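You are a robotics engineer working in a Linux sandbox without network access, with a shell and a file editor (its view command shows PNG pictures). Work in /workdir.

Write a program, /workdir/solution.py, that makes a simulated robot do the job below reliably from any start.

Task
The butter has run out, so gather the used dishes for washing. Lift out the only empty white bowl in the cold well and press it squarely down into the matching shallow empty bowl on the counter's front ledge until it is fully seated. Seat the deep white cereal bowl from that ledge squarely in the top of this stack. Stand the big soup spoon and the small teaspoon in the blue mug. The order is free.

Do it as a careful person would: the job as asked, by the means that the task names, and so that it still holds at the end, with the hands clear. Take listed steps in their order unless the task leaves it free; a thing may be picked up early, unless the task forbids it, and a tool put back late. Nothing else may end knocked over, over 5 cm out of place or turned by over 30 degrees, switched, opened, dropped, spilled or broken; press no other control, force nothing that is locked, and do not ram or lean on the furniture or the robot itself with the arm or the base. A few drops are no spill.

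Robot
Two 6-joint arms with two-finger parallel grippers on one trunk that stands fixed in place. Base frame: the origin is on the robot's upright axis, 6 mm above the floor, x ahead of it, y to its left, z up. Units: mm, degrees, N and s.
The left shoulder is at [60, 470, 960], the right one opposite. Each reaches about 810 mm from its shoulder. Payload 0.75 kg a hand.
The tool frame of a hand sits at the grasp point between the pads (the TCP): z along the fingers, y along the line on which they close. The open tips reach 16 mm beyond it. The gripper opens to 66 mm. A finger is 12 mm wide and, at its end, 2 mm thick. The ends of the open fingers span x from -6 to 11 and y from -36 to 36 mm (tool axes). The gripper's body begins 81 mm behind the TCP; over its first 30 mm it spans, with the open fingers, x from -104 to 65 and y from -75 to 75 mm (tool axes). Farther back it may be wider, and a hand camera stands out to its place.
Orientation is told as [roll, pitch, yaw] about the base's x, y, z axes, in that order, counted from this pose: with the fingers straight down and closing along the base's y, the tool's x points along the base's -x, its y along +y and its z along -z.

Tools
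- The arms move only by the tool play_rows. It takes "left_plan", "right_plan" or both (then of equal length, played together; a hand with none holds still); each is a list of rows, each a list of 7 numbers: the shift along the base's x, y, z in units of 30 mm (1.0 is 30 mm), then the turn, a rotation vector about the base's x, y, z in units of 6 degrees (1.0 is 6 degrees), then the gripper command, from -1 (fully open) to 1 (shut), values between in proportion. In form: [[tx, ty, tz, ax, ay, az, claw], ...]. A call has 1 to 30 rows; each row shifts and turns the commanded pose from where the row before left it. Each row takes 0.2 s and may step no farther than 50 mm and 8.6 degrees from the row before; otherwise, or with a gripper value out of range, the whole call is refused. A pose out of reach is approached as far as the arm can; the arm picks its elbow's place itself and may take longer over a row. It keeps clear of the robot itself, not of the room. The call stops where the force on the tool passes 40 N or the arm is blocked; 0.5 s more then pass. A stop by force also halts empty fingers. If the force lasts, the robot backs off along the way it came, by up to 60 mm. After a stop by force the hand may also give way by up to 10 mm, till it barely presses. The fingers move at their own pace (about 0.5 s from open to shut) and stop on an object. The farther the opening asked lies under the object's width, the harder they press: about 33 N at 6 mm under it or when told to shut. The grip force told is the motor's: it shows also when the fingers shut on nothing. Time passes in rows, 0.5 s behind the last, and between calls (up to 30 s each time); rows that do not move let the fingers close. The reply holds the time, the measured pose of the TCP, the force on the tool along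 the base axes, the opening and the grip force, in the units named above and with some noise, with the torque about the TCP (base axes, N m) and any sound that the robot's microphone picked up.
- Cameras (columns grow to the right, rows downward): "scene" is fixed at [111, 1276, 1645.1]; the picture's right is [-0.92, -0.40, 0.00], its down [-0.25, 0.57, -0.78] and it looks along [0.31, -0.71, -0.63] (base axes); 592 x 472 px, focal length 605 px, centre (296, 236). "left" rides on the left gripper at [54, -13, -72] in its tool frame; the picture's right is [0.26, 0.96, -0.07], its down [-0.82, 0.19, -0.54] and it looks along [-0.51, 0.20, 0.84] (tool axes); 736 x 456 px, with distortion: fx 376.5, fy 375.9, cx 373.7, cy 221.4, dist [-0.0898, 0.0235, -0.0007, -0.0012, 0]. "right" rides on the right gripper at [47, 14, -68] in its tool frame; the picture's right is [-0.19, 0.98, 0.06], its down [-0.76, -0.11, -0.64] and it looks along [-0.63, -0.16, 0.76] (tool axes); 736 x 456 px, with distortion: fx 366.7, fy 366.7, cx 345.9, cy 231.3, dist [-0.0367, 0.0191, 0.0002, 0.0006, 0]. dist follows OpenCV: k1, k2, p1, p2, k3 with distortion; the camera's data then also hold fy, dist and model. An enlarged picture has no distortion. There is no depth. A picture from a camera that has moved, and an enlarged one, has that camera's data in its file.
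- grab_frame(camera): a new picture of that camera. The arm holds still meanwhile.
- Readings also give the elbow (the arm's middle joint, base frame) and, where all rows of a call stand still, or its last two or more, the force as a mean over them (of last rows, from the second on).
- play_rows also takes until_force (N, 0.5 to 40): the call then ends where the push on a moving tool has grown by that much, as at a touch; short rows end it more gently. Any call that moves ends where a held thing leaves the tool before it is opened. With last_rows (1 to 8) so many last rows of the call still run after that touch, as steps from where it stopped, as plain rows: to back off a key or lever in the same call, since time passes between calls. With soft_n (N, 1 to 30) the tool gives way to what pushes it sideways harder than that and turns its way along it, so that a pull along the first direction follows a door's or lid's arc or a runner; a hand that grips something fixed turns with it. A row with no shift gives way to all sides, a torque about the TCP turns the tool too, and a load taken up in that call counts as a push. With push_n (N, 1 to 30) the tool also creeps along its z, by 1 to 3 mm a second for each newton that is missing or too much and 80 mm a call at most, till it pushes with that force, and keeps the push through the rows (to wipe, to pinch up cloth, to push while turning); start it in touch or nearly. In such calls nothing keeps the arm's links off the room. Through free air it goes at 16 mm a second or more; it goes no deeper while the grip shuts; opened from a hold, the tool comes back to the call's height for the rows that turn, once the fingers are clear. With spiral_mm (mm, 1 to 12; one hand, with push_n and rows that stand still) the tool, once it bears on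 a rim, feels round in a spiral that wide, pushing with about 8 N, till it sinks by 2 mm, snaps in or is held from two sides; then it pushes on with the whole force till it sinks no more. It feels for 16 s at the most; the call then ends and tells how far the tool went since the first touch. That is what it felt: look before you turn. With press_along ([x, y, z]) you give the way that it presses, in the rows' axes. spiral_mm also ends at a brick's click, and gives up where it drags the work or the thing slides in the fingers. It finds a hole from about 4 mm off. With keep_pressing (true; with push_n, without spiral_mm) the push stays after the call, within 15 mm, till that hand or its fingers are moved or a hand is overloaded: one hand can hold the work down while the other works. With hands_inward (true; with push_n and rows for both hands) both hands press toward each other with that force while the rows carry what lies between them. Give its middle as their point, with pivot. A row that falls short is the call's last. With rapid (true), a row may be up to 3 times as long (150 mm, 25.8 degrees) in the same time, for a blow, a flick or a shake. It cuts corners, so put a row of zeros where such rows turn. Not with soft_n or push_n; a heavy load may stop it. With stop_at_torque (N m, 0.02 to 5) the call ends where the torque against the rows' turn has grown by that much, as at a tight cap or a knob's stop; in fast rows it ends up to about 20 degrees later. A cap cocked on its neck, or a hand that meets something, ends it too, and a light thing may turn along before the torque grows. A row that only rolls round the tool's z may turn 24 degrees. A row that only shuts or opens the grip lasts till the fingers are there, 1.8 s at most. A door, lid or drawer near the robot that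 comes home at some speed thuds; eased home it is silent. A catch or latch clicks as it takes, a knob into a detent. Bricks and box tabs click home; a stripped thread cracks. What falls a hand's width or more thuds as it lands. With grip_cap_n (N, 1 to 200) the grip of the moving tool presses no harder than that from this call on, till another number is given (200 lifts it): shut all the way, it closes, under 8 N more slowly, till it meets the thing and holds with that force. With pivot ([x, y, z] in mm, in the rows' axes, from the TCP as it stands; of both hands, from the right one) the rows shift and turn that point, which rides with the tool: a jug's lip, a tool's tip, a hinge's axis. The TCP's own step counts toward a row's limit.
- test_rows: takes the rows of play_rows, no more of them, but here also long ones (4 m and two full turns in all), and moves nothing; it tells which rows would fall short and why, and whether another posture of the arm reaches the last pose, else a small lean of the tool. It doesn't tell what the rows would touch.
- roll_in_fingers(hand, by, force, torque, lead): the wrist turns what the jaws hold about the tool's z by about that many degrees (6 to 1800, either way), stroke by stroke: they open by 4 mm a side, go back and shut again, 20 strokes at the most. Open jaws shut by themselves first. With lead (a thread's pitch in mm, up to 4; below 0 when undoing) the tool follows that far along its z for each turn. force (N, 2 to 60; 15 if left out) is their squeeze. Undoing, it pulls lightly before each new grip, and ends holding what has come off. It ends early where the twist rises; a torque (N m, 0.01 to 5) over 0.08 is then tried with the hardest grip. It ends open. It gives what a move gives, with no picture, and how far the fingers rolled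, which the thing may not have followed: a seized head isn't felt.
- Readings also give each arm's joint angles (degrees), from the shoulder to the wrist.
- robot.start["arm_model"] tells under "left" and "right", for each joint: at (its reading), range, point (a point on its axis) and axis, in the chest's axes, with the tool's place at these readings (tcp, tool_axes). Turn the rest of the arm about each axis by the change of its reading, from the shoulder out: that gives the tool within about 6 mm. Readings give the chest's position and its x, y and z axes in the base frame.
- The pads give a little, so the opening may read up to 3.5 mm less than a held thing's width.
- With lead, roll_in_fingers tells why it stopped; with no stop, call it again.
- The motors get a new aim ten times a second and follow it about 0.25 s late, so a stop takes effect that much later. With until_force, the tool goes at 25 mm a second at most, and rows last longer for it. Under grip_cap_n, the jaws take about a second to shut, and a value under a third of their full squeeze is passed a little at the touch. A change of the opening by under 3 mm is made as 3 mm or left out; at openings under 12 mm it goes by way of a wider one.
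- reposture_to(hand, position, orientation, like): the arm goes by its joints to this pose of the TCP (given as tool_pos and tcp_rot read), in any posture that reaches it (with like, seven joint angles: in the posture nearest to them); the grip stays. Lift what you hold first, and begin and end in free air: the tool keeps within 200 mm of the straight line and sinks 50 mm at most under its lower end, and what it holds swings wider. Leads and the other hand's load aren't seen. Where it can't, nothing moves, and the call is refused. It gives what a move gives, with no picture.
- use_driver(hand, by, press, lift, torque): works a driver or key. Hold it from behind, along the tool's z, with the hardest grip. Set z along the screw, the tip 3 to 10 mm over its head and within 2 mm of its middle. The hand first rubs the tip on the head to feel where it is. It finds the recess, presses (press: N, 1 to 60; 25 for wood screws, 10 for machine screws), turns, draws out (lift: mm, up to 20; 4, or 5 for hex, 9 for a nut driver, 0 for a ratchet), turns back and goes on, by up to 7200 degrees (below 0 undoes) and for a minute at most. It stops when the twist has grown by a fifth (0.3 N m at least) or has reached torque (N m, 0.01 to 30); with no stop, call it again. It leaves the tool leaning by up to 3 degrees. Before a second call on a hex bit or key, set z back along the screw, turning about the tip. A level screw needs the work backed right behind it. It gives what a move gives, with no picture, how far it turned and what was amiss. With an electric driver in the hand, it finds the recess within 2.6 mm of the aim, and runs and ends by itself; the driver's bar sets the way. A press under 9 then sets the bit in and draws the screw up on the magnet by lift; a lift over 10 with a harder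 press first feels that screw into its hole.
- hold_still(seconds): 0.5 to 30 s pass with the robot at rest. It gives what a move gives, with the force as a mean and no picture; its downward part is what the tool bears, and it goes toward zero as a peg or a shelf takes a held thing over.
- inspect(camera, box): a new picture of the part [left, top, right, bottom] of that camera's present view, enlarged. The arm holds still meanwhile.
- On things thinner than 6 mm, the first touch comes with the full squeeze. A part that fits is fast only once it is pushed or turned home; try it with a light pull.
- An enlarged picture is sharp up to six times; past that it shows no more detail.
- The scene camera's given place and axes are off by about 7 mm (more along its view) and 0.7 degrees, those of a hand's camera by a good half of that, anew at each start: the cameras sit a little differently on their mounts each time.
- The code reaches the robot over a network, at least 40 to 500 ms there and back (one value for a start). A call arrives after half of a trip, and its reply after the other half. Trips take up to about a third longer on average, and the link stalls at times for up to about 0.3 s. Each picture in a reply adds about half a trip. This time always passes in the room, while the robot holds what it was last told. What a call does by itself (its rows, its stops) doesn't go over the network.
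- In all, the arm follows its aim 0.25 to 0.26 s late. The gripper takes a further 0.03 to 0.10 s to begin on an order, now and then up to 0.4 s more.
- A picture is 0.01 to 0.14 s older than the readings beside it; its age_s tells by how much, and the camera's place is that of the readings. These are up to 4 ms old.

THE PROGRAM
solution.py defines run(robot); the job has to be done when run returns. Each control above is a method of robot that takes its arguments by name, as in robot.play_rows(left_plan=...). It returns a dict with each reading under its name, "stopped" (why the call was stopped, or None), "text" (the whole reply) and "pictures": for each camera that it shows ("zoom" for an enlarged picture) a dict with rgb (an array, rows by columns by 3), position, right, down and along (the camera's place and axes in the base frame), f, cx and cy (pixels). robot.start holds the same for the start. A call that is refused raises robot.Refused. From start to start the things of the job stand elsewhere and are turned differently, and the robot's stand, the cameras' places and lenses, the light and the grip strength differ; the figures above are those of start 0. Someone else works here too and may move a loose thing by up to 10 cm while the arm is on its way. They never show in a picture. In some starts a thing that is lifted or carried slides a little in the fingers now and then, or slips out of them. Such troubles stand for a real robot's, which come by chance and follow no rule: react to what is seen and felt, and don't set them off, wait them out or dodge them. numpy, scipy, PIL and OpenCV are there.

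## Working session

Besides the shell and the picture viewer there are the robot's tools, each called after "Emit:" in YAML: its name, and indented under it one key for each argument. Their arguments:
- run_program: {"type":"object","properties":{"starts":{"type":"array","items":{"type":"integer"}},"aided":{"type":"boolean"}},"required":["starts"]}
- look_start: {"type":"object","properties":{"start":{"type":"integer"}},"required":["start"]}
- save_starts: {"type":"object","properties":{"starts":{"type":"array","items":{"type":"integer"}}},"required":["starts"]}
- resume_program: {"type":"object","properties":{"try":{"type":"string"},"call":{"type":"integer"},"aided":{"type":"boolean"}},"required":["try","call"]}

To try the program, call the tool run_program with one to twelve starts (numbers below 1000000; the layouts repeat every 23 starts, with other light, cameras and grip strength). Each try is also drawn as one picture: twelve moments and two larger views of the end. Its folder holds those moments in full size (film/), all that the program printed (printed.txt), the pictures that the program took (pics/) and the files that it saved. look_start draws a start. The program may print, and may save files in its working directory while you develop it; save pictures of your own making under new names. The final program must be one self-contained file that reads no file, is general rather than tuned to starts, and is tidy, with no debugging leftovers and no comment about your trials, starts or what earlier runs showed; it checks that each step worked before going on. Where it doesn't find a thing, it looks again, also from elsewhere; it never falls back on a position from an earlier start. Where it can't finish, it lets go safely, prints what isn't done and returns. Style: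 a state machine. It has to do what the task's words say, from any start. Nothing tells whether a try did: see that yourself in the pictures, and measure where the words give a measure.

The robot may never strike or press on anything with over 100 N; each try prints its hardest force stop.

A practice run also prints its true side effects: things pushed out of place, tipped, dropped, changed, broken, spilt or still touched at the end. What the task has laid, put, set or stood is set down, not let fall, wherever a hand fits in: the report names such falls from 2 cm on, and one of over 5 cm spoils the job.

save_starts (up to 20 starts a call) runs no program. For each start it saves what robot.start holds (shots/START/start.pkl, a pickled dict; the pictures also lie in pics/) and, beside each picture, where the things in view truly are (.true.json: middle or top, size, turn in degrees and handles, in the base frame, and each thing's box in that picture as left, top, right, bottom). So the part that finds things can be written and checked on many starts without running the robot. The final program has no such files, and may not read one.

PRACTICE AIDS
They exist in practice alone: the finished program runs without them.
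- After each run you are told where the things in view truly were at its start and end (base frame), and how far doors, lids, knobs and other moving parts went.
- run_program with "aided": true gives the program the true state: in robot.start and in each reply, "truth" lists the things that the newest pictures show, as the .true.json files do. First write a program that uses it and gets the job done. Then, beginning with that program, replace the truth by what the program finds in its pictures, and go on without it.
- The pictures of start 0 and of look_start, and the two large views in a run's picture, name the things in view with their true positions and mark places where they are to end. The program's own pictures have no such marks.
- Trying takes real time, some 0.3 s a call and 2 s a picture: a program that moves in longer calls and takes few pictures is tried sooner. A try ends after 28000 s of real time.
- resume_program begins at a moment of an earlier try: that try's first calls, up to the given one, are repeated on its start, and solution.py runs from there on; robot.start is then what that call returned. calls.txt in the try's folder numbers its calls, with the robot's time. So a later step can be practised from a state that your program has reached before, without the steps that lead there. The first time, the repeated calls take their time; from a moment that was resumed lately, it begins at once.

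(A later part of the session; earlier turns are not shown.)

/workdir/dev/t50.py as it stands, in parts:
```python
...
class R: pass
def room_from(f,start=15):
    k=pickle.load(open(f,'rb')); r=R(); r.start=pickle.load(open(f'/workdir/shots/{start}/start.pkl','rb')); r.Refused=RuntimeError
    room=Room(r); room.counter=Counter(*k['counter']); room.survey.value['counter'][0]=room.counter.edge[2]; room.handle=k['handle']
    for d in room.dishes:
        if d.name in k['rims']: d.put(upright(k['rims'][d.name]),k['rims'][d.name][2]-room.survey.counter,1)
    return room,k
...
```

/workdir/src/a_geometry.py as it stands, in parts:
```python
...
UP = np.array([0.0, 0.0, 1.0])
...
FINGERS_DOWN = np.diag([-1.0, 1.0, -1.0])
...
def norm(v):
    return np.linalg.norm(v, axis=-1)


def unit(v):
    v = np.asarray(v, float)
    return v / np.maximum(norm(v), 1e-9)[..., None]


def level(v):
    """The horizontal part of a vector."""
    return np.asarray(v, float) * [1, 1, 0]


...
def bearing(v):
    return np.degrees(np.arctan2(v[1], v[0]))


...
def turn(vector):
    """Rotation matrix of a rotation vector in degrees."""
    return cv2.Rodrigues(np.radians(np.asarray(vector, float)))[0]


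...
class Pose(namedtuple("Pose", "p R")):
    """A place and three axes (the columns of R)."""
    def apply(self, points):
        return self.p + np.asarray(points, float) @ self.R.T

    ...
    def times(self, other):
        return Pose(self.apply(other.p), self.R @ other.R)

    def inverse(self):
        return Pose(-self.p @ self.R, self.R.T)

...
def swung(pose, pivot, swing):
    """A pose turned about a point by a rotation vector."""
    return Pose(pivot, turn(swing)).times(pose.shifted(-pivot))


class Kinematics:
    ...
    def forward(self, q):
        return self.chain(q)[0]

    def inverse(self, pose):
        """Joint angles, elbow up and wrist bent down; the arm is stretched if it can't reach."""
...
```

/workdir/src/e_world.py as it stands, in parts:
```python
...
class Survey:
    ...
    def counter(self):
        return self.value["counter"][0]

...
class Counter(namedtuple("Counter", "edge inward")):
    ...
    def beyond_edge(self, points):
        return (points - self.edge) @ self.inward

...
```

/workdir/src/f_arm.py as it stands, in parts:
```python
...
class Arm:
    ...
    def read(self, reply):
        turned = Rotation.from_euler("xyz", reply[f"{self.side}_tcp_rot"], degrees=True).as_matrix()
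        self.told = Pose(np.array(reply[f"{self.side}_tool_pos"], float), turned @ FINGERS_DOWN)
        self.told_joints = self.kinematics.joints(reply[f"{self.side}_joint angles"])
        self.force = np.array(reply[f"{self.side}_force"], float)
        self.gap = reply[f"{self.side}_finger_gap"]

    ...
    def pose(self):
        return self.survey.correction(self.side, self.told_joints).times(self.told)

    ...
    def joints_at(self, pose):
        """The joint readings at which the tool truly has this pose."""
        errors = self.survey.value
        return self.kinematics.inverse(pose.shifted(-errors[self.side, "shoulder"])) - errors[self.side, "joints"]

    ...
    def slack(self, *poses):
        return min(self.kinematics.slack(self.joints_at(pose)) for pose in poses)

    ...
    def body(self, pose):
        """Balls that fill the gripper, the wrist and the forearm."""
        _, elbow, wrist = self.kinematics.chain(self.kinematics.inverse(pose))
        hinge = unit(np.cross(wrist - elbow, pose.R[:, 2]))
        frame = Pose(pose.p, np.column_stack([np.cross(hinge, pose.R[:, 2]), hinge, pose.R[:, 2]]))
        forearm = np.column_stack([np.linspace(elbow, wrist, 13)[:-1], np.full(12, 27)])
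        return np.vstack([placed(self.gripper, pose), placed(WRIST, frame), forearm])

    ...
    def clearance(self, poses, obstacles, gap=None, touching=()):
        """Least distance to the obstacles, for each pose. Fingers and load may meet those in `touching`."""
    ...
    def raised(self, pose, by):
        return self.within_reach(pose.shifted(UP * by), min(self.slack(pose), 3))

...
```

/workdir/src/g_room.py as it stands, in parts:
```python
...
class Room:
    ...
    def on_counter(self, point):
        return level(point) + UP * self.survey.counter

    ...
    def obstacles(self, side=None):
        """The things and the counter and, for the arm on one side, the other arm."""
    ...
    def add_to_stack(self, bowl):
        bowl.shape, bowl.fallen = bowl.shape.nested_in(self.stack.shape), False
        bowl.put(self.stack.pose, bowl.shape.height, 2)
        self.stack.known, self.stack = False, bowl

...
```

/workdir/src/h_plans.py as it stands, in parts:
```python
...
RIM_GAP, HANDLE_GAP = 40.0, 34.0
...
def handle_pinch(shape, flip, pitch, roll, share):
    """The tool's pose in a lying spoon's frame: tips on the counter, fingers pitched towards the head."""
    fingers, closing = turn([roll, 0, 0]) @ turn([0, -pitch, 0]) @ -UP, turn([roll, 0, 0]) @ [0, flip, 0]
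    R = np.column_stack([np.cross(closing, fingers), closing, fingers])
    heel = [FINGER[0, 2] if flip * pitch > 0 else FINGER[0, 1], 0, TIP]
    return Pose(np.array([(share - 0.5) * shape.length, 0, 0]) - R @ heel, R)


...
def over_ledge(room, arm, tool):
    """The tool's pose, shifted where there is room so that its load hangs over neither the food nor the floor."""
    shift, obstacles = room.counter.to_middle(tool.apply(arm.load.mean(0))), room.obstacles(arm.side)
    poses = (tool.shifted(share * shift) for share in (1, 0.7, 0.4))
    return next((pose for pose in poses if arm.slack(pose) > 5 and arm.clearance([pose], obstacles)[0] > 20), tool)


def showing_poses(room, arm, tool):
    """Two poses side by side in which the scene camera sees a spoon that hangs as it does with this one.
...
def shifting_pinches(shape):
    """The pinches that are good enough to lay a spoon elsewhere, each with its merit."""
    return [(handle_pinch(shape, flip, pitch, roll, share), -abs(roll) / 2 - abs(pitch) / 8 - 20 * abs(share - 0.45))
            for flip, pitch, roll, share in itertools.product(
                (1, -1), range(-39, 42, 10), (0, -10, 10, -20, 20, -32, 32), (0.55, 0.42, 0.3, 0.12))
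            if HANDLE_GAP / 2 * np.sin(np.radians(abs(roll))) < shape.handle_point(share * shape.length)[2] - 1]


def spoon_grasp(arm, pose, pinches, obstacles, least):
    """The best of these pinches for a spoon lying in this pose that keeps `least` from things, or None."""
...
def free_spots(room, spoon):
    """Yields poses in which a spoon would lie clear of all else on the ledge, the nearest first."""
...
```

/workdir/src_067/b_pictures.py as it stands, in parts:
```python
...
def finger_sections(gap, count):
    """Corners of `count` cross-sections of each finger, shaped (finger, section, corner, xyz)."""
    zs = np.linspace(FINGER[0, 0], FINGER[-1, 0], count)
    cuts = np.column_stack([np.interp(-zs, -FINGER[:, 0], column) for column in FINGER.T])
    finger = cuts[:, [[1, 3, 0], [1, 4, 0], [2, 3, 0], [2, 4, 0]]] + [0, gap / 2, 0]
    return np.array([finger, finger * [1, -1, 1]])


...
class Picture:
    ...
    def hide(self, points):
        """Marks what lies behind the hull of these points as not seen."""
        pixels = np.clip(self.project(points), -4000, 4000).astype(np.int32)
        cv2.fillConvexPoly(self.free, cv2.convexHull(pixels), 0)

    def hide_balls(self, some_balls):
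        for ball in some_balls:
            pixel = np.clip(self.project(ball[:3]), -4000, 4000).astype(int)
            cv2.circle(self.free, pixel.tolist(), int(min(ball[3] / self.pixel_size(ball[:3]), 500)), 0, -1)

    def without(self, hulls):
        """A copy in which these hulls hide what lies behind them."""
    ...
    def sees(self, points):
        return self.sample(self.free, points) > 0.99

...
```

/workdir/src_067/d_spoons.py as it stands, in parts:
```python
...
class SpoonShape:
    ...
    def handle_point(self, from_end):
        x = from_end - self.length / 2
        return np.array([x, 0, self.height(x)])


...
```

```bash
cd /workdir; cat src/z_dev.py; cat dev/t50.py dev/t52.py dev/drop2.sh; ls runs | tail -20
```

```text
import pickle, time, traceback
np.set_printoptions(precision=1, suppress=True, linewidth=220)
def log(*a):
    with open('log.txt','a') as f: print(*a,file=f)
TN={'shallow bowl':'spare bowl','blue mug':'mug'}
class Dev: T={}; fresh={}; calls=0; job=None; n=0; t=0
def note_truth(r):
    Dev.fresh={}
    for t in r.get('truth') or []:
        if 'centre' in t and 'size' in t:
            if t['name']=='mug' and t['size'][2]!=95: continue
            if t['name']=='mug' and 'cereal bowl' in Dev.T and norm(np.subtract(t['centre'],Dev.T.get('spare bowl',Dev.T['cereal bowl'])['centre']))>(480 if 'spare bowl' in Dev.T else 680): continue
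            old=Dev.T.get(t['name']); Dev.T[t['name']]=Dev.fresh[t['name']]=t
            if old and t['name'] in ('mug','spare bowl','butter bowl','cereal bowl','teaspoon','soup spoon') and (norm(np.subtract(t['centre'],old['centre']))>1.9 or abs(t['tilt']-old['tilt'])>1):
                log('  TRUE',t['name'],t['centre'],'moved',np.subtract(t['centre'],old['centre']),'yaw',t['yaw'],'tilt',t['tilt'],'z',t['foot_top_z'])
def rim_of(n):
    t=Dev.T[n]; f=np.array([*t['centre'][:2],t['foot_top_z'][1]])
    if n=='mug': f-=18.4*heading(t['yaw'])
    return f
class Spy:
    def __init__(s,robot): s.r=robot; s.start=robot.start; s.Refused=robot.Refused; note_truth(robot.start); note_truth(robot.start)
    def __getattr__(s,k):
        def f(**kw):
            r=getattr(s.r,k)(**kw); Dev.calls+=1; Dev.t=r.get('time',Dev.t)
            if r.get('pictures'): note_truth(r)
            if r.get('stopped') and 'passed its limit' not in r['stopped']: log('  STOPPED',r['stopped'][:250])
            for l in r.get('text','').split('\n'):
                if 'sound' in l or 'heard' in l: log('  SOUND',l[:200])
            return r
        return f
_play=Arm.play
def play(self,poses,rest=0,**o):
    r='SLIP'
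    try:
        r=_play(self,poses,rest,**o); return r
    finally: log('     play',Dev.calls,self.side[0],len(poses),o or '','at',self.pose.p,'err',(self.pose.p-poses[-1].p) if len(poses) else '',turn_vector(self.pose.R@poses[-1].R.T) if len(poses) else '','F',self.force,'bend',round(self.told_joints[2]-self.kinematics.crank),'gap',self.gap,(r or '').replace('(the readings are from after the stop); the commanded pose is now the measured one','').replace('the force on the tool passed its limit','FORCE'))
Arm.play=play
def wrap(cls,name,after):
    f=getattr(cls,name)
    def g(self,*a,**k):
        r=f(self,*a,**k); after(self,r,*a); return r
    setattr(cls,name,g)
def keep(pic,tag,**extra):
    d=dict(pic.__dict__); d.update(pose=tuple(pic.pose),told=tuple(pic.told),tool=pic.tool and tuple(pic.tool),rgb=pic.rgb.astype(np.uint8),tone=None,soft=None,free=pic.free.astype(np.uint8))
    j=Dev.job; room=j.room
    pickle.dump(dict(pic=d,T=dict(Dev.T),tool=j.arm and tuple(j.arm.pose),held=j.held and tuple(j.held),item=getattr(j.item,'name',''),rims={x.name:x.rim for x in room.known},counter=room.counter and tuple(room.counter),handle=room.handle,spoons={s.name:(tuple(s.pose),s.in_mug) for s in room.spoons if s.pose},**extra),open(f'k{Dev.calls:03d}_{tag}.pkl','wb'))
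def held_err(tag):
    j=Dev.job; n=getattr(j.item,'name','')
    if n in Dev.fresh and j.arm and len(j.arm.load):
        P=j.arm.pose.times(j.held); t=Dev.fresh[n]; c=P.apply([0,0,t['size'][2]/2*(1 if 'spoon' in n else -1)])
        log('  HELD',tag,n,'err',c-t['centre'],'in tool',(c-t['centre'])@j.arm.pose.R,'tilt',round(angle_between(P.R[:,2],UP),1),t['tilt'])
def shot(self,pic,*a): keep(pic,Dev.state+'_'+pic.camera[0]); held_err('pic')
wrap(Room,'shoot',shot)
wrap(Room,'sight',lambda s,f,dish,pic,*a: f and log('    sight',pic.camera,dish.name,f'{f.support:.2f} {f.seen:.2f}',f.pose.p-dish.rim,turn_vector(f.pose.R)[:2]))
def still(s,r,dish,pic):
    f=fit_vessel(s.unhidden(dish,pic),dish.shape,dish.pose,7,(3,3,2),.5); log('  still',pic.camera,r,f and f'{f.support:.2f} {f.seen:.2f} {f.pose.p-dish.rim}')
wrap(Room,'stands_still',still)
wrap(Room,'spot_food',lambda s,r,pic: log('  food',[(d.top-s.butter.rim)@np.array([s.counter.inward,s.counter.along]).T for d in s.others.values()],'wall',round(s.counter.beyond_edge(s.butter.rim))))
def spoon_err(sp):
    if sp.name not in Dev.T or not sp.pose: return ''
    t=Dev.T[sp.name]; return f"{sp.name} err {-sp.pose.local(t['centre'])+[0,0,t['size'][2]/2]} yaw {(bearing(sp.pose.R[:,0])-t['yaw']+180)%360-180:.1f}"
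wrap(Room,'spot_spoons',lambda s,r,*a: log('  spoons',*[spoon_err(x) or x.name for x in r]))
wrap(Room,'sight_handle',lambda s,r,sp,pic: log('  handle',r,spoon_err(sp)))
_si=spoons_in
def spoons_in(*a):
    r=_si(*a); log('    quality',a[1].length,[round(float(f.quality),2) for f in sorted(r,key=lambda f:-f.quality)[:3]]); return r
_rh=risen_handle
def risen_handle(pic,bg,sh,poses):
    r=_rh(pic,bg,sh,poses); im=np.repeat((pic.changes_since(bg)*255).astype(np.uint8)[...,None],3,2)
    if r:
        for u in pic.project(r.apply([sh.handle_point(k) for k in range(0,int(sh.length-85),6)])): cv2.circle(im,np.rint(u).astype(int).tolist(),1,(0,0,255),-1)
    cv2.imwrite(f'risen{Dev.calls}.png',np.hstack([pic.rgb[...,::-1].astype(np.uint8),im])); return r
_sl=hanging_spoon
_tr=top_rated
def top_rated(p):
    p=list(p); Dev.top=max([x[0] for x in p if x[1] is not None],default=0); return _tr(p)
def hanging_spoon(pics,tools,sh,held):
    r=_sl(pics,tools,sh,held); t=Dev.fresh.get(Dev.job.item.name); P=r and tools[1].times(r)
    log('  slid',f'{Dev.top:.2f} side {abs(tools[1].R[:,1]@unit(level(tools[1].p-pics[1].pose.p))):.2f}',r and f'along {held.local(UP*10)[0]-r.local(UP*10)[0]:.0f} pitch {turn_vector(held.R.T@r.R)[1]:.0f}',r and t and f"ERR {P.local(t['centre'])[0]:.0f} {P.tilt-t['tilt']:.0f}")
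    im=np.repeat((pics[1].changes_since(pics[0])*255).astype(np.uint8)[...,None],3,2)
    for tool in tools:
        for u in pics[1].project(tool.times(r or held).apply(sh.outline)): cv2.circle(im,np.rint(u).astype(int).tolist(),0,(0,0,255),-1)
    cv2.imwrite(f'hang{Dev.calls}.png',np.hstack([pics[1].rgb[...,::-1].astype(np.uint8),im]))
    return r
wrap(Room,'sight_in_mug',lambda s,r,sp: log('  in mug',r,spoon_err(sp)))
wrap(Room,'held_bowl',lambda s,r,arm,sh,held: log('  held_bowl',r[0] and (r[0].p-held.p,round(angle_between(r[0].R[:,2],held.R[:,2]),1)),'stack seen',r[1]))
wrap(Room,'top_of_stack',lambda s,r,arm: log('  top tilt',np.degrees(r.R[:2,2]),'true',Dev.T.get(s.stack.name,{}).get('tilt')))
wrap(Arm,'press',lambda s,r,f,t: f>10 and log('  pressed',f,'at',round(s.pose.apply([2.5,0,16])[2]-Dev.job.item.rim[2]+Dev.job.item.shape.depth,1)))
wrap(Arm,'ease_down',lambda s,r,z: log('  eased',round(s.pose.p[2]-z,1),s.force))
wrap(Room,'seek_fallen',lambda s,r,b,a: log('  FALLEN',r,b.rim,round(b.pose.tilt,1),Dev.T.get(b.name)))
wrap(Room,'find_again',lambda s,r,b,a: log('  AGAIN',b.name))
_send=Arm.send
def seat_log(arm,tag):
    arm.robot.grab_frame(camera='scene')
    if not all(n in Dev.fresh for n in ('butter bowl','spare bowl')): arm.robot.grab_frame(camera=arm.side)
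    b,s,c=(Dev.T.get(n+' bowl') for n in ('butter','spare','cereal'))
    stale='' if all(n in Dev.fresh for n in ('butter bowl','spare bowl')) else ' STALE'
    top=f" C{np.subtract(c['centre'],b['centre']).astype(int)}t{c['tilt']}" if Dev.job.item.name=='cereal bowl' else ''
    log('  SEAT',tag,f"z{arm.lowest-(Dev.job.on_base.lowest if Dev.job.on_base else Dev.job.room.survey.counter+6):.1f} F{arm.force[2]:.0f} q6 {arm.told_joints[5]:.0f} th{(b['yaw']-s['yaw']+10)%20-10:.0f}/{b['centre'][2]-s['centre'][2]:.0f}t{b['tilt']}{top} base{np.array(s['centre'][:2],int)}y{s['yaw']:.0f}{stale}")
def send(self,steps,**o):
    stir=len(steps)==30 and 'push_n' in o
    r=_send(self,steps,**o)
    if stir: seat_log(self,'stir'+(' STOP' if r else ''))
    elif o.get('push_n',0)>10: seat_log(self,f'PRESS {Dev.job.item.name[:1]} lean{angle_between(self.pose.R[:,2],-UP):.0f}')
    return r
Arm.send=send
_bg=bowl_grasp
def bowl_grasp(arm,dish):
    r=_bg(arm,dish); log('  bowl_grasp',round(r.score),round(r.clearance))
    st={k:v for k,v in arm.robot.start.items() if k!='truth'}
    pickle.dump(dict(start=st,side=arm.side,value={k:v for k,v in arm.survey.value.items() if isinstance(k,tuple) and k[0] in('left','right')},obst={k:(type(v).__name__,tuple(v)) for k,v in arm.obstacles(arm.side).items()},pose=tuple(dish.pose),name=dish.name),open(f'g{Dev.calls:03d}.pkl','wb'))
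    return r
def report(room):
    log('  ERR',*[f'{d.name[:4]}{d.place[1]} {d.rim-rim_of(TN.get(d.name,d.name))}'+(f' FALLEN centre {d.pose.apply([0,0,-d.shape.height/2])} tilt {d.pose.tilt:.0f}' if d.fallen else '') for d in room.known if TN.get(d.name,d.name) in Dev.T],'counter',round(room.survey.counter,1))
def state_logger(name):
    f=getattr(Job,name)
    def g(self):
        Dev.state=name; log('STATE',name,getattr(self.item,'name',''),'call',Dev.calls,'t',Dev.t,'cpu',round(time.process_time()))
        try: r=f(self)
        except Exception as e:
            log('SETBACK',repr(e)); raise
        if name in ('look_round','find_bowl','find_spoon','carry_bowl','carry_spoon'): report(self.room); held_err('end')
        if name.startswith('find') and self.grasp:
            g_=self.grasp; log('  GRASP',self.arm.side,f'{g_.score:.0f} clear {g_.clearance:.0f}',g_.pose.p,'fingers',g_.held.R[2],'q',self.arm.joints_at(g_.pose),'turns',turn_vector(g_.pose.times(g_.held).R)[:2],'relay',self.place.p if name=='find_spoon' and self.place else None)
        return r
    setattr(Job,name,g)
for n in list(vars(Job)):
    if n.endswith(('_bowl','_spoon','_round','_base')) or n in ('recover','finish','put_back','put_down'): state_logger(n)
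def run(robot):
    Dev.job=Job(Spy(robot))
    if SKIP_BOWLS: del Dev.job.todo[Dev.job.room.butter],Dev.job.todo[Dev.job.room.cereal]
    if ONLY_BUTTER:
        for k in (Dev.job.room.cereal,*Dev.job.room.spoons): del Dev.job.todo[k]
    if ONLY_BOWLS:
        for k in Dev.job.room.spoons: del Dev.job.todo[k]
    Dev.job.run()
ONLY_BOWLS=False
ONLY_BUTTER=False
SKIP_BOWLS=True
FAULTS={}
def faulty(name):
    f=getattr(Job,name)
    def g(self):
        key=(name,self.item.name)
        if FAULTS.get(key,0)>0:
            FAULTS[key]-=1; log('SETBACK injected',key); raise Setback('injected')
        return f(self)
    setattr(Job,name,g)
for n in ('nest_bowl','stand_spoon'): faulty(n)

import os
_rng=np.random.default_rng(int.from_bytes(os.urandom(4),'little'))
DROPS={'teaspoon':(14,32),'soup spoon':(14,32),'butter bowl':(6,40),'cereal bowl':(4,24)}
DROPS={k:int(_rng.integers(*v)) for k,v in DROPS.items()}
_send2=Arm.send
def send2(self,steps,**o):
    n=getattr(Dev.job.item,'name','')
    if len(self.load) and n in DROPS and not o and np.abs(steps).max()>0:
        if DROPS[n]<=len(steps):
            k=DROPS.pop(n); r=_send2(self,steps[:k])
            log('  INJECTED DROP',n,'in',Dev.state,'at',self.pose.apply(self.load.mean(0)),'low',round(self.lowest-Dev.job.room.survey.counter))
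            self.opening=self.gap+22; _send2(self,[np.zeros(6)]*2); self.opening=0
            return _send2(self,[np.zeros(6)]*4+list(steps[k:]))
        DROPS[n]-=len(steps)
    return _send2(self,steps,**o)
Arm.send=send2
import sys,pickle,glob,numpy as np
src=''.join(open(f).read() for f in sorted(glob.glob('/workdir/src/[a-i]_*.py')))
exec(src)
np.set_printoptions(precision=1,suppress=True,linewidth=200)
class R: pass
def room_from(f,start=15):
    k=pickle.load(open(f,'rb')); r=R(); r.start=pickle.load(open(f'/workdir/shots/{start}/start.pkl','rb')); r.Refused=RuntimeError
    room=Room(r); room.counter=Counter(*k['counter']); room.survey.value['counter'][0]=room.counter.edge[2]; room.handle=k['handle']
    for d in room.dishes:
        if d.name in k['rims']: d.put(upright(k['rims'][d.name]),k['rims'][d.name][2]-room.survey.counter,1)
    return room,k
if __name__=='__main__':
    room,k=room_from('runs/068_start84/k110_view_spoon_s.pkl')
    for side,arm in room.arms.items():
        print(side,round(arm.distance_to(room.mug.rim)))
        for flip in (1,-1):
          for pitch in (1,10,20,28,36,44,54):
            held=handle_pinch(SOUP_SPOON,flip,pitch,0,HANDLE_SHARE).inverse()
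            row=[]
            for beyond,gap in ((0,6),(0,0),(10,0),(18,0)):
                best=max(((arm.slack(*[t.shifted(UP*h) for h in (0,55,110)]),arm.slack(t),tuple(arm.joints_at(t.shifted(UP*110)).round())) for way in AROUND[::4] for t in [standing_poses(SOUP_SPOON,room.mug,-beyond*way,gap,[way])[0].times(held.inverse())]))
                ok=handiest(room,arm,held,[standing_poses(SOUP_SPOON,room.mug,-beyond*way,gap,[way])[0] for way in AROUND[::4]],room.mug,OVER_MUG)
                row.append(f'{best[0]:.0f}/{best[1]:.0f} {"ok" if ok[1] else "--"}')
            print('  ',flip,pitch,row,np.array(best[2]))
exec(open('/workdir/dev/t50.py').read().split("if __name__")[0])
import time
seen=set()
def set_pose(arm,pose):
    arm.told_joints=arm.joints_at(pose); arm.told=arm.kinematics.forward(arm.told_joints)
for f in sorted(glob.glob('runs/0[2-6]*/k*_take_spoon_?.pkl'),reverse=True):
    if f[5:8] in('069','038','039','040','041','037'): continue
    st=int(f.split('start')[1].split('/')[0])%23
    try: k=pickle.load(open(f,'rb')); k['counter'],k['rims'],k['handle']
    except Exception: continue
    if (st,k['item']) in seen: continue
    seen.add((st,k['item'])); room,k=room_from(f,st)
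    if room.base.known and room.cereal.known: room.add_to_stack(room.butter); room.add_to_stack(room.cereal)
    for s in room.spoons:
        if s.name in k['spoons']: s.pose,s.in_mug=Pose(*k['spoons'][s.name][0]),k['spoons'][s.name][1]
    sp=[s for s in room.spoons if s.name==k['item']][0]; held=Pose(*k['held'])
    for a in room.arms.values(): set_pose(a,Pose(a.kinematics.shoulder+[240,0,200],FINGERS_DOWN))
    arm=room.arms['left' if f[-5]=='l' else 'right']; set_pose(arm,arm.raised(sp.pose.times(held.inverse()),45)); sp.pose=None
    arm.load=held.apply(sp.shape.outline[::3]); arm.gap=7
    try: tool=pose_in_mug(room,arm,sp.shape,held)[0].times(held.inverse())
    except Setback: print(st,'no room'); continue
    d0=-room.counter.beyond_edge(arm.pose.apply(arm.load.mean(0)))
    set_pose(arm,over_ledge(room,arm,arm.pose))
    t=time.process_time(); P=showing_poses(room,arm,tool); t=time.process_time()-t
    low=lambda p: p.apply(arm.load)[:,2].min()-room.survey.counter
    dep=lambda p: -room.counter.beyond_edge(p.apply(arm.load.mean(0)))
    r=arm.route(P[0],20); set_pose(arm,P[1]); r2=arm.route(arm.raised(tool,OVER_MUG+60),20)
    print(st,sp.name[:4],arm.side[0],f'{t:.1f}s d{d0:.0f} h{low(P[0]):.0f} mug{norm(level(P[1].p-room.mug.rim)):.0f} side{abs(P[1].R[:,1]@unit(level(P[1].p-room.scene.pose.p))):.2f}',r and f'route n{len(r)} top{max(map(low,r)):.0f} dep{min(map(dep,r)):.0f}-{max(map(dep,r)):.0f}',r2 and f'| n{len(r2)} top{max(map(low,r2)):.0f}')
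#!/bin/bash
for d in /workdir/runs/$1*; do echo -n "== $(basename $d)"; awk '/INJECTED/{w=1; print; next} w&&/TRUE/{print; if(++c>=1){w=0;c=0}} /SETBACK| slid|in mug|FALLEN/{print}' $d/log.txt | sed -E "s/ +/ /g; s/\[ /[/g; s/SETBACK Setback\(.the //; s/ z \[.*//; s/ err .*//; s/ moved.*yaw/ yaw/; s/\.0//g; s/\{.*//; s/side [0-9.]+ //" | cut -c1-100 | awk '/INJECTED/{printf "\n"} {printf "%s;", $0} END{print ""}'; done
068_start88
068_start90
068_start94
068_start95
069_start100
069_start84
069_start85
069_start91
069_start95
069_start96
069_start97
069_start99
070_start102
070_start107
070_start109
070_start92
070_start93
070_start97
070_start98
070_start99
```

```bash
cd /workdir; grep -nE "STATE|SETBACK|INJECT|TRUE|GRASP|spoons" runs/070_start97/log.txt | cut -c1-190 | sed -n 20,70p; ls runs/070_start97/*.pkl | tail -12
```

```text
111:STATE carry_spoon teaspoon call 72 t 149.5 cpu 26
115:  TRUE teaspoon [574.0, 19.0, 1074.0] moved [118.   6.  57.] yaw -110.0 tilt 79 z [1003.0, 1145.0]
120:STATE stand_spoon teaspoon call 76 t 154.7 cpu 27
124:  TRUE teaspoon [575.0, 16.0, 1026.0] moved [  1.  -3. -48.] yaw -106.0 tilt 80 z [955.0, 1097.0]
135:STATE check_spoon teaspoon call 88 t 168.2 cpu 27
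137:  TRUE teaspoon [582.0, 23.0, 965.0] moved [  7.   7. -61.] yaw -118.0 tilt 71 z [897.0, 1034.0]
140:STATE find_spoon soup spoon call 90 t 173.6 cpu 28
144:  spoons
147:  spoons
150:  spoons
155:  spoons soup spoon err [ 1.3 -3.3  4.2] yaw -0.2
158:  spoons soup spoon err [ 1.7 -3.3  4.2] yaw -0.3
160:  GRASP right 51 clear 79 [ 446.8 -164.   913.3] fingers [ 0.  0. -1.] q [ 38.8  31.3  72.8  -0.4  76.  136.8] turns [ 0. -0.] relay None
161:STATE take_spoon soup spoon call 99 t 196.2 cpu 43
173:STATE view_spoon soup spoon call 110 t 212.4 cpu 43
175:  TRUE soup spoon [485.0, -45.0, 1033.0] moved [ 38. 153. 131.] yaw -99.0 tilt 76 z [944.0, 1122.0]
177:  INJECTED DROP soup spoon in view_spoon at [ 500.8 -105.1 1030.5] low 55
179:SETBACK Setback('the right hand has lost its hold')
180:STATE recover soup spoon call 115 t 221.2 cpu 44
181:STATE find_spoon soup spoon call 115 t 221.2 cpu 44
183:  TRUE soup spoon [517.0, -6.0, 902.0] moved [  32.   39. -131.] yaw -97.0 tilt 13 z [887.0, 917.0]
185:  spoons
190:  spoons soup spoon err [ 3.2 -1.4  4.1] yaw 0.1
194:  spoons soup spoon err [ 2.2 -1.4  4.5] yaw 0.1
195:SETBACK Setback("the soup spoon can't be taken where it lies")
196:STATE recover soup spoon call 121 t 238.3 cpu 53
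197:STATE find_spoon soup spoon call 121 t 238.3 cpu 53
201:  spoons soup spoon err [ 2.4 -1.2  4.8] yaw 0.1
202:SETBACK Setback("the soup spoon can't be taken where it lies")
203:STATE recover soup spoon call 123 t 241.7 cpu 56
204:STATE find_spoon soup spoon call 123 t 241.7 cpu 56
208:  spoons soup spoon err [ 2.3 -1.5  5.1] yaw 0.0
209:SETBACK Setback("the soup spoon can't be taken where it lies")
210:STATE recover soup spoon call 125 t 245.0 cpu 58
211:STATE find_spoon soup spoon call 125 t 245.0 cpu 58
215:  spoons soup spoon err [ 2.4 -1.7  5.5] yaw 0.1
216:SETBACK Setback("the soup spoon can't be taken where it lies")
217:STATE recover soup spoon call 127 t 248.1 cpu 60
218:STATE find_spoon soup spoon call 127 t 248.1 cpu 60
222:  spoons soup spoon err [ 2.3 -1.5  5.7] yaw 0.1
223:SETBACK Setback("the soup spoon can't be taken where it lies")
224:STATE recover soup spoon call 129 t 251.3 cpu 62
225:STATE find_spoon soup spoon call 129 t 251.3 cpu 62
229:  spoons soup spoon err [ 2.4 -1.2  5.9] yaw 0.1
230:SETBACK Setback("the soup spoon can't be taken where it lies")
231:STATE recover soup spoon call 131 t 254.5 cpu 64
232:STATE find_spoon soup spoon call 131 t 254.5 cpu 64
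236:  spoons soup spoon err [ 1.9 -1.5  6.1] yaw 0.2
237:SETBACK Setback("the soup spoon can't be taken where it lies")
238:STATE recover soup spoon call 133 t 257.9 cpu 67
239:STATE find_spoon soup spoon call 133 t 257.9 cpu 67
runs/070_start97/k119_find_spoon_r.pkl
runs/070_start97/k121_find_spoon_r.pkl
runs/070_start97/k123_find_spoon_r.pkl
runs/070_start97/k125_find_spoon_r.pkl
runs/070_start97/k127_find_spoon_r.pkl
runs/070_start97/k129_find_spoon_r.pkl
runs/070_start97/k131_find_spoon_r.pkl
runs/070_start97/k133_find_spoon_r.pkl
runs/070_start97/k135_find_spoon_r.pkl
runs/070_start97/k137_find_spoon_r.pkl
runs/070_start97/k139_find_spoon_r.pkl
runs/070_start97/k141_find_spoon_r.pkl
```

```bash
cd /workdir; cat src/b_pictures.py | sed -n 1,110p; sed -n 100,203p src/e_world.py
```

```text
# ------------------------------------------------------------------ pictures

# A finger's cross-sections in the tool frame: z, x from and to, y from and to (beyond half the gap).
FINGER = np.array([[16, -4, 9, 0, 3], [-45, -23, 27, 6, 28], [-80, -19, 21, 9, 30]], float)


def finger_sections(gap, count):
    """Corners of `count` cross-sections of each finger, shaped (finger, section, corner, xyz)."""
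    zs = np.linspace(FINGER[0, 0], FINGER[-1, 0], count)
    cuts = np.column_stack([np.interp(-zs, -FINGER[:, 0], column) for column in FINGER.T])
    finger = cuts[:, [[1, 3, 0], [1, 4, 0], [2, 3, 0], [2, 4, 0]]] + [0, gap / 2, 0]
    return np.array([finger, finger * [1, -1, 1]])


def blur(image, sigma):
    return cv2.GaussianBlur(image, (0, 0), sigma)


class Picture:
    """An image with its camera. `told` is the camera's pose as read, `pose` the best estimate."""

    def __init__(self, data, camera, tool=None, joints=None, gap=None):
        self.camera, self.tool, self.joints = camera, tool, joints
        self.rgb = np.asarray(data["rgb"], np.float32)
        self.tone = np.sqrt(self.rgb + 4)
        self.soft = blur(self.tone, 0.7)
        u, _, vt = np.linalg.svd(np.column_stack([data["right"], data["down"], data["along"]]))
        self.pose = self.told = Pose(np.array(data["position"], float), u @ vt)
        self.focal = np.array([data["f"], data.get("fy", data["f"])], float)
        self.middle = np.array([data["cx"], data["cy"]]) - 0.5
        self.dist = np.array(data.get("dist", np.zeros(5)), float)
        self.size = np.array(self.rgb.shape[1::-1])
        self.free = np.ones(self.rgb.shape[:2], np.float32)
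        if tool is not None:
            for finger in tool.apply(finger_sections(gap, 16)):
                for piece in zip(finger, finger[1:]):
                    self.hide(np.vstack(piece))
            self.free = cv2.erode(self.free, cv2.getStructuringElement(cv2.MORPH_ELLIPSE, (33, 33)))

    def hide(self, points):
        """Marks what lies behind the hull of these points as not seen."""
        pixels = np.clip(self.project(points), -4000, 4000).astype(np.int32)
        cv2.fillConvexPoly(self.free, cv2.convexHull(pixels), 0)

    def hide_balls(self, some_balls):
        for ball in some_balls:
            pixel = np.clip(self.project(ball[:3]), -4000, 4000).astype(int)
            cv2.circle(self.free, pixel.tolist(), int(min(ball[3] / self.pixel_size(ball[:3]), 500)), 0, -1)

    def without(self, hulls):
        """A copy in which these hulls hide what lies behind them."""
        other = copy.copy(self)
        other.free = self.free.copy()
        for points in hulls:
            ahead = points[self.pose.local(points)[:, 2] > 0.4 * norm(points - self.pose.p)]
            if len(ahead) > 2:
                other.hide(ahead)
        return other

    def project(self, points):
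        """The pixels of points in the room."""
        local = self.pose.local(points)
        depth = np.maximum(local[..., 2], 1e-2)
        x, y = local[..., 0] / depth, local[..., 1] / depth
        k1, k2, p1, p2, k3 = self.dist
        r2 = np.minimum(x * x + y * y, 3)
        gain = 1 + r2 * (k1 + r2 * (k2 + r2 * k3)) + np.where(r2 < 3, 2 * (p1 * y + p2 * x), 0)
        return np.stack([x * gain + p2 * r2, y * gain + p1 * r2], -1) * self.focal + self.middle

    def sample(self, image, points):
        """Values of one of this picture's images at points in the room."""
        pixels = np.clip(self.project(points), -9, 9999).astype(np.float32)
        grid = pixels.reshape(-1, pixels.shape[-2], 2)
        values = cv2.remap(image, grid, None, cv2.INTER_LINEAR)
        return values.reshape(pixels.shape[:-1] + image.shape[2:])

    def sees(self, points):
        return self.sample(self.free, points) > 0.99

    def changes_since(self, earlier):
        """How surely each pixel differs, from 0 to 1, from an earlier enlargement by the same fixed camera."""
        now, then = (np.vstack([np.column_stack([np.diag(p.focal), p.middle]), UP]) @ p.told.R.T
                     for p in (self, earlier))
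        before, free = (cv2.warpPerspective(image, now @ np.linalg.inv(then), self.size.tolist(),
                                            borderMode=cv2.BORDER_REPLICATE) for image in (earlier.soft, earlier.free))
        change = norm(self.soft - before * np.median(self.soft / before, axis=(0, 1)))
        return np.clip(change - np.median(change) - 0.4, 0, 1) * free * self.free

    def pixel_size(self, point):
        return max(self.pose.local(point)[2], 1) / self.focal[0]

    def apart(self, point, other):
        """The distance between two points across the line of sight."""
        return norm(np.cross(point - other, unit(point - self.pose.p)))

    def onto(self, points, z):
        """Where the lines of sight through these points meet the height z."""
        rays = points - self.pose.p
        return self.pose.p + rays * ((z - self.pose.p[2]) / rays[..., 2:])


def plane_grid(centre, half, step):
    """A level square of points; rows run along x and columns along y."""
    ticks = np.arange(-(half // step), half // step + 1) * step
    x, y = np.meshgrid(ticks, ticks, indexing="ij")
    return centre + np.stack([x, y, np.zeros_like(x)], -1)


def edge_field(picture, grid, floor):
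    """Edge directions over a plane grid, as doubled-angle vectors no longer than one."""

    def expect(self, pose, height, spread):
        """Takes the rim to be about there, `height` over the counter give or take `spread`, and level.

        For a fallen dish, neither its height nor its tilt is taken for granted.
        """
        swing = swing_between(UP, pose.R[:, 2]) * self.fallen
        spreads = (20, 8, 8) if self.fallen else (spread, 0.01, 0.01)
        self.survey.add(self.place, [*pose.p[:2], height, *swing[:2]], [100, 100, *spreads])

    def put(self, pose, height, spread):
        """Starts on a new place."""
        self.place, self.known = (self.name, self.place[1] + 1), True
        self.expect(pose, height, spread)

    @property
    def height(self):
        return self.survey.value[self.place][2]

    @property
    def pose(self):
        return self.survey.pose_of(self.place)

    @property
    def rim(self):
        return self.pose.p

    @property
    def hull(self):
        return self.pose.apply(self.shape.skin)

    def note(self, picture, fit):
        return self.survey.note(picture, fit, self.place, self.name)


class Spoon:
    """A spoon; its pose is None while it isn't known where it is."""

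    def __init__(self, name, shape):
        self.name, self.shape, self.pose, self.in_mug = name, shape, None, False
        self.backdrop = None  # a picture of the mug without it
        self.missed_at = []
        self.hunches = []  # ratings and poses of what looked a little like it in the last search

    @property
    def hull(self):
        return self.pose.apply(self.shape.outline + 4 * self.shape.normals)

    @property
    def rod(self):
        return Rod(*self.pose.apply([self.shape.handle_point(0), self.shape.tip]), 2 if self.in_mug else 12)


class Drum(namedtuple("Drum", "top radius")):
    """An upright cylinder from `top` downward."""

    def distance(self, points):
        out, above = norm(level(points - self.top)) - self.radius, points[..., 2] - self.top[2]
        return np.where((out > 0) & (above > 0), np.hypot(out, above), np.maximum(out, above))


class Rod(namedtuple("Rod", "start end radius")):
    def distance(self, points):
        span = self.end - self.start
        share = np.clip((points - self.start) @ span / (span @ span), 0, 1)
        return norm(points - self.start - share[..., None] * span) - self.radius


class Counter(namedtuple("Counter", "edge inward")):
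    """The top with its well: a point on the well's near edge, and the way across that edge."""

    LEDGE_DEPTH = 290
    WELL_SIDE = 300

    @property
    def along(self):
        return np.cross(UP, self.inward)

    @property
    def tiles(self):
        """Squares that cover the ledge along the well."""
        tile = np.array([[2, 0], [2, 40], [-150, 0], [-150, 40]])
        return [self.edge + (tile + [0, y]) @ [self.inward, self.along] for y in range(-240, 240, 40)]

    def beyond_edge(self, points):
        return (points - self.edge) @ self.inward

    def over_well(self, points):
        return np.minimum(self.beyond_edge(points), self.WELL_SIDE - np.abs((points - self.edge) @ self.along))

    def to_middle(self, point):
        """The shift that brings a point over the middle third of the ledge."""
        depth = -self.beyond_edge(point)
        return self.inward * (depth - np.clip(depth, self.LEDGE_DEPTH / 3, self.LEDGE_DEPTH * 2 / 3))

    def bears(self, points):
        """Whether the top lies under these points, give or take a little."""
        return (self.over_well(points) < 15) & (self.beyond_edge(points) > -self.LEDGE_DEPTH - 25)

    def distance(self, points):
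        inside, above = self.over_well(points), points[..., 2] - self.edge[2]
        return np.where(inside > 0, np.hypot(inside, np.maximum(above, 0)), np.maximum(above, inside))
```

```bash
cd /workdir; cat > dev/t53.py <<'E'
exec(open('/workdir/dev/t50.py').read().split("if __name__")[0])
def set_pose(arm,pose):
    arm.told_joints=arm.joints_at(pose); arm.told=arm.kinematics.forward(arm.told_joints)
room,k=room_from('runs/070_start97/k125_find_spoon_r.pkl',97%23)
for s in room.spoons:
    if s.name in k['spoons']: s.pose,s.in_mug=Pose(*k['spoons'][s.name][0]),k['spoons'][s.name][1]
for a in room.arms.values(): set_pose(a,Pose(a.kinematics.shoulder+[240,0,200],FINGERS_DOWN))
room.calibrated=list(room.arms.values())
sp=room.spoons[1]
print(sp.pose.p,bearing(sp.pose.R[:,0]),room.mug.rim,room.handle,{d.name:d.rim for d in room.known})
obst={n:t for n,t in room.obstacles().items() if n!=sp.name}
for arm in room.arms.values():
    res=[]
    for flip,pitch,roll,share in itertools.product((1,-1),range(-39,42,10),(0,-10,10,-20,20,-32,32),(0.55,0.42,0.3,0.12)):
        ok=HANDLE_GAP / 2 * np.sin(np.radians(abs(roll))) < sp.shape.handle_point(share * sp.shape.length)[2] - 1
        t=sp.pose.times(handle_pinch(sp.shape,flip,pitch,roll,share))
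        if ok and arm.slack(t)>4:
            res.append((arm.clearance([t,arm.raised(t,45)],obst,HANDLE_GAP,['counter']).min().round(),flip,pitch,roll,share))
    print(arm.side,sorted(res)[::-1][:6])
    g=spoon_grasp(arm,sp.pose,shifting_pinches(sp.shape),obst,2); print(g and g[:2])
    if g:
        n=0
        for spot in free_spots(room,sp):
            n+=1
            a=spoon_grasp(arm,spot,[(g.held.inverse(),0)],obst,15)
            if a: print('spot',spot.p,round(bearing(spot.R[:,0])))
        print(n)
import cv2
cv2.imwrite('/tmp/m.png',k['pic']['rgb'][...,::-1])
E
python dev/t53.py | cut -c1-400 | head -30
```

```text
[515.5  -8.2 897.8] -96.9318251766685 [565.9   0.  993.2] [-0.6  0.8  0. ] {'shallow bowl': array([496. , 228.9, 946.6]), 'cereal bowl': array([477.7, 409.7, 966.4]), 'butter bowl': array([708.8, 298. , 812.2]), 'blue mug': array([565.9,   0. , 993.2])}
left [(np.float64(0.0), 1, 1, 32, 0.55), (np.float64(0.0), -1, 1, 32, 0.55), (np.float64(-2.0), 1, 11, 32, 0.55), (np.float64(-2.0), -1, 11, 32, 0.55), (np.float64(-4.0), 1, 21, 32, 0.55), (np.float64(-4.0), -1, 21, 32, 0.55)]
None
right [(np.float64(0.0), 1, 1, 32, 0.55), (np.float64(-0.0), 1, -39, 32, 0.55), (np.float64(0.0), -1, 1, 32, 0.55), (np.float64(-0.0), -1, -39, 32, 0.55), (np.float64(-2.0), 1, -29, 32, 0.55), (np.float64(-2.0), -1, -29, 32, 0.55)]
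None
```

View /tmp/m.png

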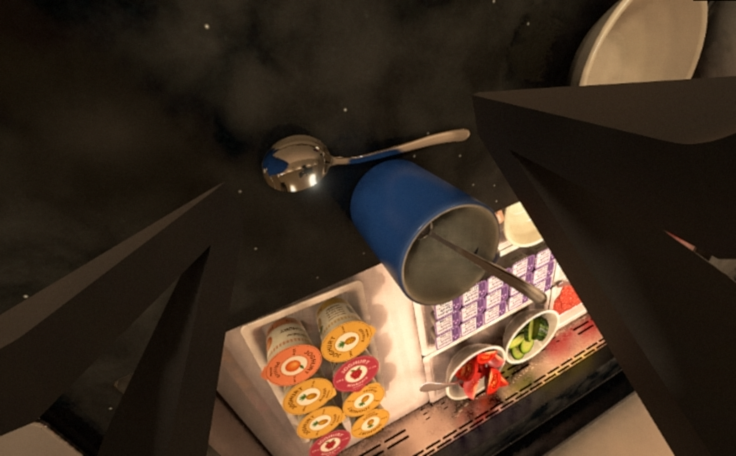

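```bash
cd /workdir; cat > dev/t54.py <<'E'
exec(open('/workdir/dev/t50.py').read().split("if __name__")[0])
import time
from multiprocessing import Pool
def set_pose(arm,pose):
    arm.told_joints=arm.joints_at(pose); arm.told=arm.kinematics.forward(arm.told_joints)
files={}
for f in sorted(glob.glob('runs/0[2-6]*/k*_take_spoon_?.pkl'),reverse=True):
    if f[5:8] in('069','038','039','040','041','037'): continue
    files.setdefault(int(f.split('start')[1].split('/')[0])%23,f)
def pin(shape,shares,rolls,pitches=range(-39,42,10)):
    return [(handle_pinch(shape, flip, pitch, roll, share), 0) for flip, pitch, roll, share in itertools.product((1, -1), pitches, rolls, shares)
            if HANDLE_GAP / 2 * np.sin(np.radians(abs(roll))) < shape.handle_point(share * shape.length)[2] - 1]
def one(st):
    room,k=room_from(files[st],st); rng=np.random.default_rng(st)
    if room.base.known and room.cereal.known: room.add_to_stack(room.butter); room.add_to_stack(room.cereal)
    for a in room.arms.values(): set_pose(a,Pose(a.kinematics.shoulder+[240,0,200],FINGERS_DOWN))
    room.calibrated=list(room.arms.values()); out=[]
    obst=room.obstacles()
    while len(out)<16:
        sp=room.spoons[len(out)%2]; sh=sp.shape
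        P=Pose(room.on_counter(room.mug.rim)+level(rng.uniform(-150,150,3)),turn(UP*rng.uniform(0,360)))
        o=P.apply(sh.outline)
        if min(norm(level(o-d.rim)).min()-d.shape.radius*(1 if d is room.mug else .6) for d in room.on_ledge)<0 or not 10<-room.counter.beyond_edge(P.p)<280: continue
        neck=1-(2*sh.head[0]+9)/sh.length; R=(0,-10,10,-20,20,-32,32)
        row=[]
        for pins in (pin(sh,(0.55,0.42,0.3,0.12),R),pin(sh,(neck,0.52,0.4,0.27,0.12),R),pin(sh,(neck,0.52,0.4,0.27,0.08),R,range(-49,52,10))):
            row.append(any(spoon_grasp(a,P,pins,obst,2) for a in room.arms.values()))
            if row[0]: row=[True]*3; break
        out.append(row)
    return np.array(out)
with Pool(8) as p: r=np.vstack(p.map(one,sorted(files)))
print(len(r),(~r).sum(0))
E
nproc; time python dev/t54.py
```

```text
2
368 [21 17 15]
real	0m56.643s
user	1m51.239s
sys	0m0.335s
```

```bash
cd /workdir; cat > dev/t55.py <<'E'
exec(open('/workdir/dev/t52.py').read().split("    d0=")[0]+'''
    set_pose(arm,over_ledge(room,arm,arm.pose)); P=showing_poses(room,arm,tool)
    def vis(P):
        v=room.scene.without([])
        for p in P:
            v.hide_balls(arm.body(p)+[0,0,0,5])
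            for finger in p.apply(finger_sections(arm.gap, 4)): v.hide(np.vstack(finger))
        return np.mean([v.sees(p.times(held).apply(e)).mean() for p in P for e in sp.shape.ends])
    tip=[min(p.apply(arm.load),key=lambda q:q[2]) for p in P]; sight=unit(level(tip[0]-room.scene.pose.p))
    row=[]
    for yaw in range(-60,61,20):
        Q=[swung(p,t,UP*yaw) for p,t in zip(P,tip)]
        row.append(f"{vis(Q):.2f}/{abs(Q[0].R[:,1]@sight):.1f}{' ' if arm.slack(*Q)>12 else 'x'}")
    print(st,sp.name[:4],arm.side[0],*row)
''')
E
python dev/t55.py | sort -n
```

```text
0 soup l 0.50/0.1  0.50/0.3  0.64/0.6  0.71/0.8  0.73/1.0  0.72/1.0  0.70/0.9 
0 teas l 0.70/0.6  0.73/0.9x 0.73/1.0  0.70/1.0  0.69/0.9  0.62/0.6  0.50/0.3x
1 soup r 0.43/0.9x 0.55/1.0x 0.67/1.0x 0.63/0.8  0.62/0.5  0.55/0.2  0.55/0.1 
1 teas r 0.69/0.1  0.50/0.4  0.62/0.7  0.70/0.9  0.73/1.0x 0.72/1.0  0.63/0.8 
2 soup r 0.73/0.9x 0.73/1.0x 0.73/1.0x 0.70/0.9  0.63/0.6  0.50/0.3  0.59/0.0 
2 teas r 0.69/0.7x 0.75/0.9  0.74/1.0  0.72/1.0  0.68/0.8  0.58/0.6  0.53/0.3x
3 soup l 0.66/0.8  0.66/1.0  0.70/1.0x 0.67/0.9  0.62/0.7  0.54/0.4  0.50/0.1x
3 teas l 0.63/0.9  0.52/1.0  0.70/1.0x 0.65/0.9  0.59/0.6  0.50/0.3  0.57/0.0x
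4 soup l 0.65/0.2x 0.71/0.6x 0.83/0.8  0.74/1.0  0.73/1.0x 0.71/0.9  0.66/0.7 
4 teas r 0.78/0.9x 0.69/1.0x 0.70/1.0  0.68/0.8  0.60/0.6  0.50/0.3  0.50/0.0x
5 soup r 0.50/0.0  0.50/0.4  0.64/0.7  0.69/0.9  0.70/1.0x 0.71/1.0x 0.72/0.9x
5 teas r 0.50/0.0x 0.50/0.3  0.61/0.6  0.69/0.8  0.72/1.0x 0.73/1.0x 0.73/0.9x
6 soup r 0.13/0.9x 0.34/1.0x 0.36/0.9x 0.53/0.8  0.58/0.5  0.38/0.2  0.40/0.2 
6 teas r 0.16/0.9x 0.22/1.0x 0.32/0.9  0.44/0.8  0.57/0.5  0.47/0.2  0.40/0.2 
7 soup r 0.41/0.5  0.65/0.7  0.73/0.9  0.73/1.0  0.70/1.0x 0.66/0.8  0.54/0.5 
7 teas r 0.74/0.9  0.73/1.0  0.70/1.0  0.64/0.8  0.52/0.6  0.50/0.2  0.52/0.1x
8 soup l 0.73/0.9x 0.73/1.0x 0.70/1.0  0.67/0.8  0.62/0.6  0.57/0.2x 0.58/0.1x
8 teas l 0.57/0.0  0.58/0.3  0.60/0.6  0.68/0.9  0.73/1.0x 0.75/1.0x 0.69/0.9x
9 soup l 0.40/0.8  0.62/1.0x 0.60/1.0x 0.66/0.9  0.62/0.7  0.56/0.4  0.52/0.1 
9 teas l 0.66/0.9  0.65/1.0  0.68/1.0  0.63/0.8  0.52/0.6  0.51/0.2x 0.55/0.1x
10 soup r 0.83/0.9  0.77/1.0x 0.71/1.0  0.68/0.9  0.64/0.6  0.50/0.3  0.50/0.0 
10 teas r 0.72/0.9  0.74/1.0  0.70/1.0  0.66/0.9  0.51/0.6  0.50/0.3  0.54/0.0 
11 soup l 0.50/0.2x 0.67/0.6x 0.72/0.8  0.73/1.0  0.71/1.0  0.71/0.9  0.63/0.7x
11 teas l 0.59/0.8  0.57/1.0  0.70/1.0x 0.67/0.9  0.62/0.7  0.51/0.4  0.59/0.1x
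12 soup l 0.71/0.8  0.80/1.0x 0.70/1.0x 0.69/0.9  0.66/0.7  0.55/0.4x 0.50/0.1x
12 teas r 0.81/0.9x 0.73/1.0x 0.72/1.0  0.68/0.8  0.61/0.6  0.50/0.3  0.50/0.1x
13 soup r 0.68/0.8x 0.69/1.0x 0.70/1.0  0.67/0.9  0.65/0.7  0.53/0.4  0.56/0.0x
13 teas r 0.75/0.9x 0.74/1.0  0.71/1.0  0.65/0.8  0.56/0.6  0.50/0.3  0.59/0.1 
14 soup l 0.50/0.8  0.58/1.0  0.66/1.0x 0.69/0.9  0.65/0.7  0.58/0.5  0.52/0.1 
14 teas l 0.51/0.7  0.70/0.9x 0.72/1.0  0.68/1.0  0.62/0.8x 0.51/0.6x 0.53/0.3x
15 soup r 0.67/0.8  0.73/1.0  0.72/1.0  0.69/0.9  0.61/0.7  0.50/0.4  0.56/0.1 
15 teas r 0.72/0.9  0.70/1.0  0.67/0.9x 0.61/0.8  0.50/0.5  0.51/0.2  0.50/0.2 
16 soup l 0.72/0.9x 0.72/1.0x 0.70/1.0  0.67/0.8  0.58/0.6  0.51/0.3  0.53/0.1 
16 teas l 0.60/0.9x 0.71/1.0x 0.68/1.0  0.64/0.9  0.55/0.6  0.50/0.3  0.52/0.0 
17 soup l 0.42/0.3x 0.69/0.6  0.70/0.9  0.73/1.0  0.70/1.0x 0.67/0.9  0.64/0.7 
17 teas l 0.75/0.9  0.73/1.0  0.71/1.0  0.64/0.8  0.55/0.6  0.50/0.3x 0.60/0.1x
18 soup r 0.71/0.8  0.73/1.0  0.70/1.0  0.69/0.9  0.63/0.7  0.50/0.4  0.55/0.0 
18 teas r 0.73/0.8  0.73/1.0  0.72/1.0  0.67/0.9  0.55/0.7  0.50/0.4  0.52/0.0 
19 soup l 0.73/0.9  0.73/1.0  0.72/1.0  0.67/0.8  0.59/0.6  0.52/0.2  0.59/0.1 
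19 teas l 0.70/0.9  0.74/1.0  0.73/1.0  0.67/0.9  0.58/0.6  0.50/0.3  0.59/0.0 
20 soup l 0.73/0.9  0.72/1.0x 0.72/1.0  0.68/0.8  0.59/0.6  0.50/0.3  0.60/0.1x
20 teas l 0.73/0.9  0.71/1.0x 0.69/1.0  0.66/0.8  0.57/0.6  0.50/0.2  0.56/0.1x
21 soup l 0.69/0.8  0.71/1.0  0.73/1.0  0.74/0.9  0.70/0.7x 0.64/0.4x 0.50/0.1x
21 teas l 0.73/0.8x 0.71/1.0x 0.70/1.0x 0.66/0.9  0.62/0.7  0.50/0.4  0.55/0.1 
22 soup r 0.70/0.8x 0.72/1.0  0.74/1.0x 0.73/0.9  0.62/0.7x 0.52/0.4x 0.28/0.1x
22 teas r 0.60/0.6  0.70/0.9x 0.73/1.0  0.75/1.0  0.75/0.9  0.69/0.7  0.34/0.4 
```

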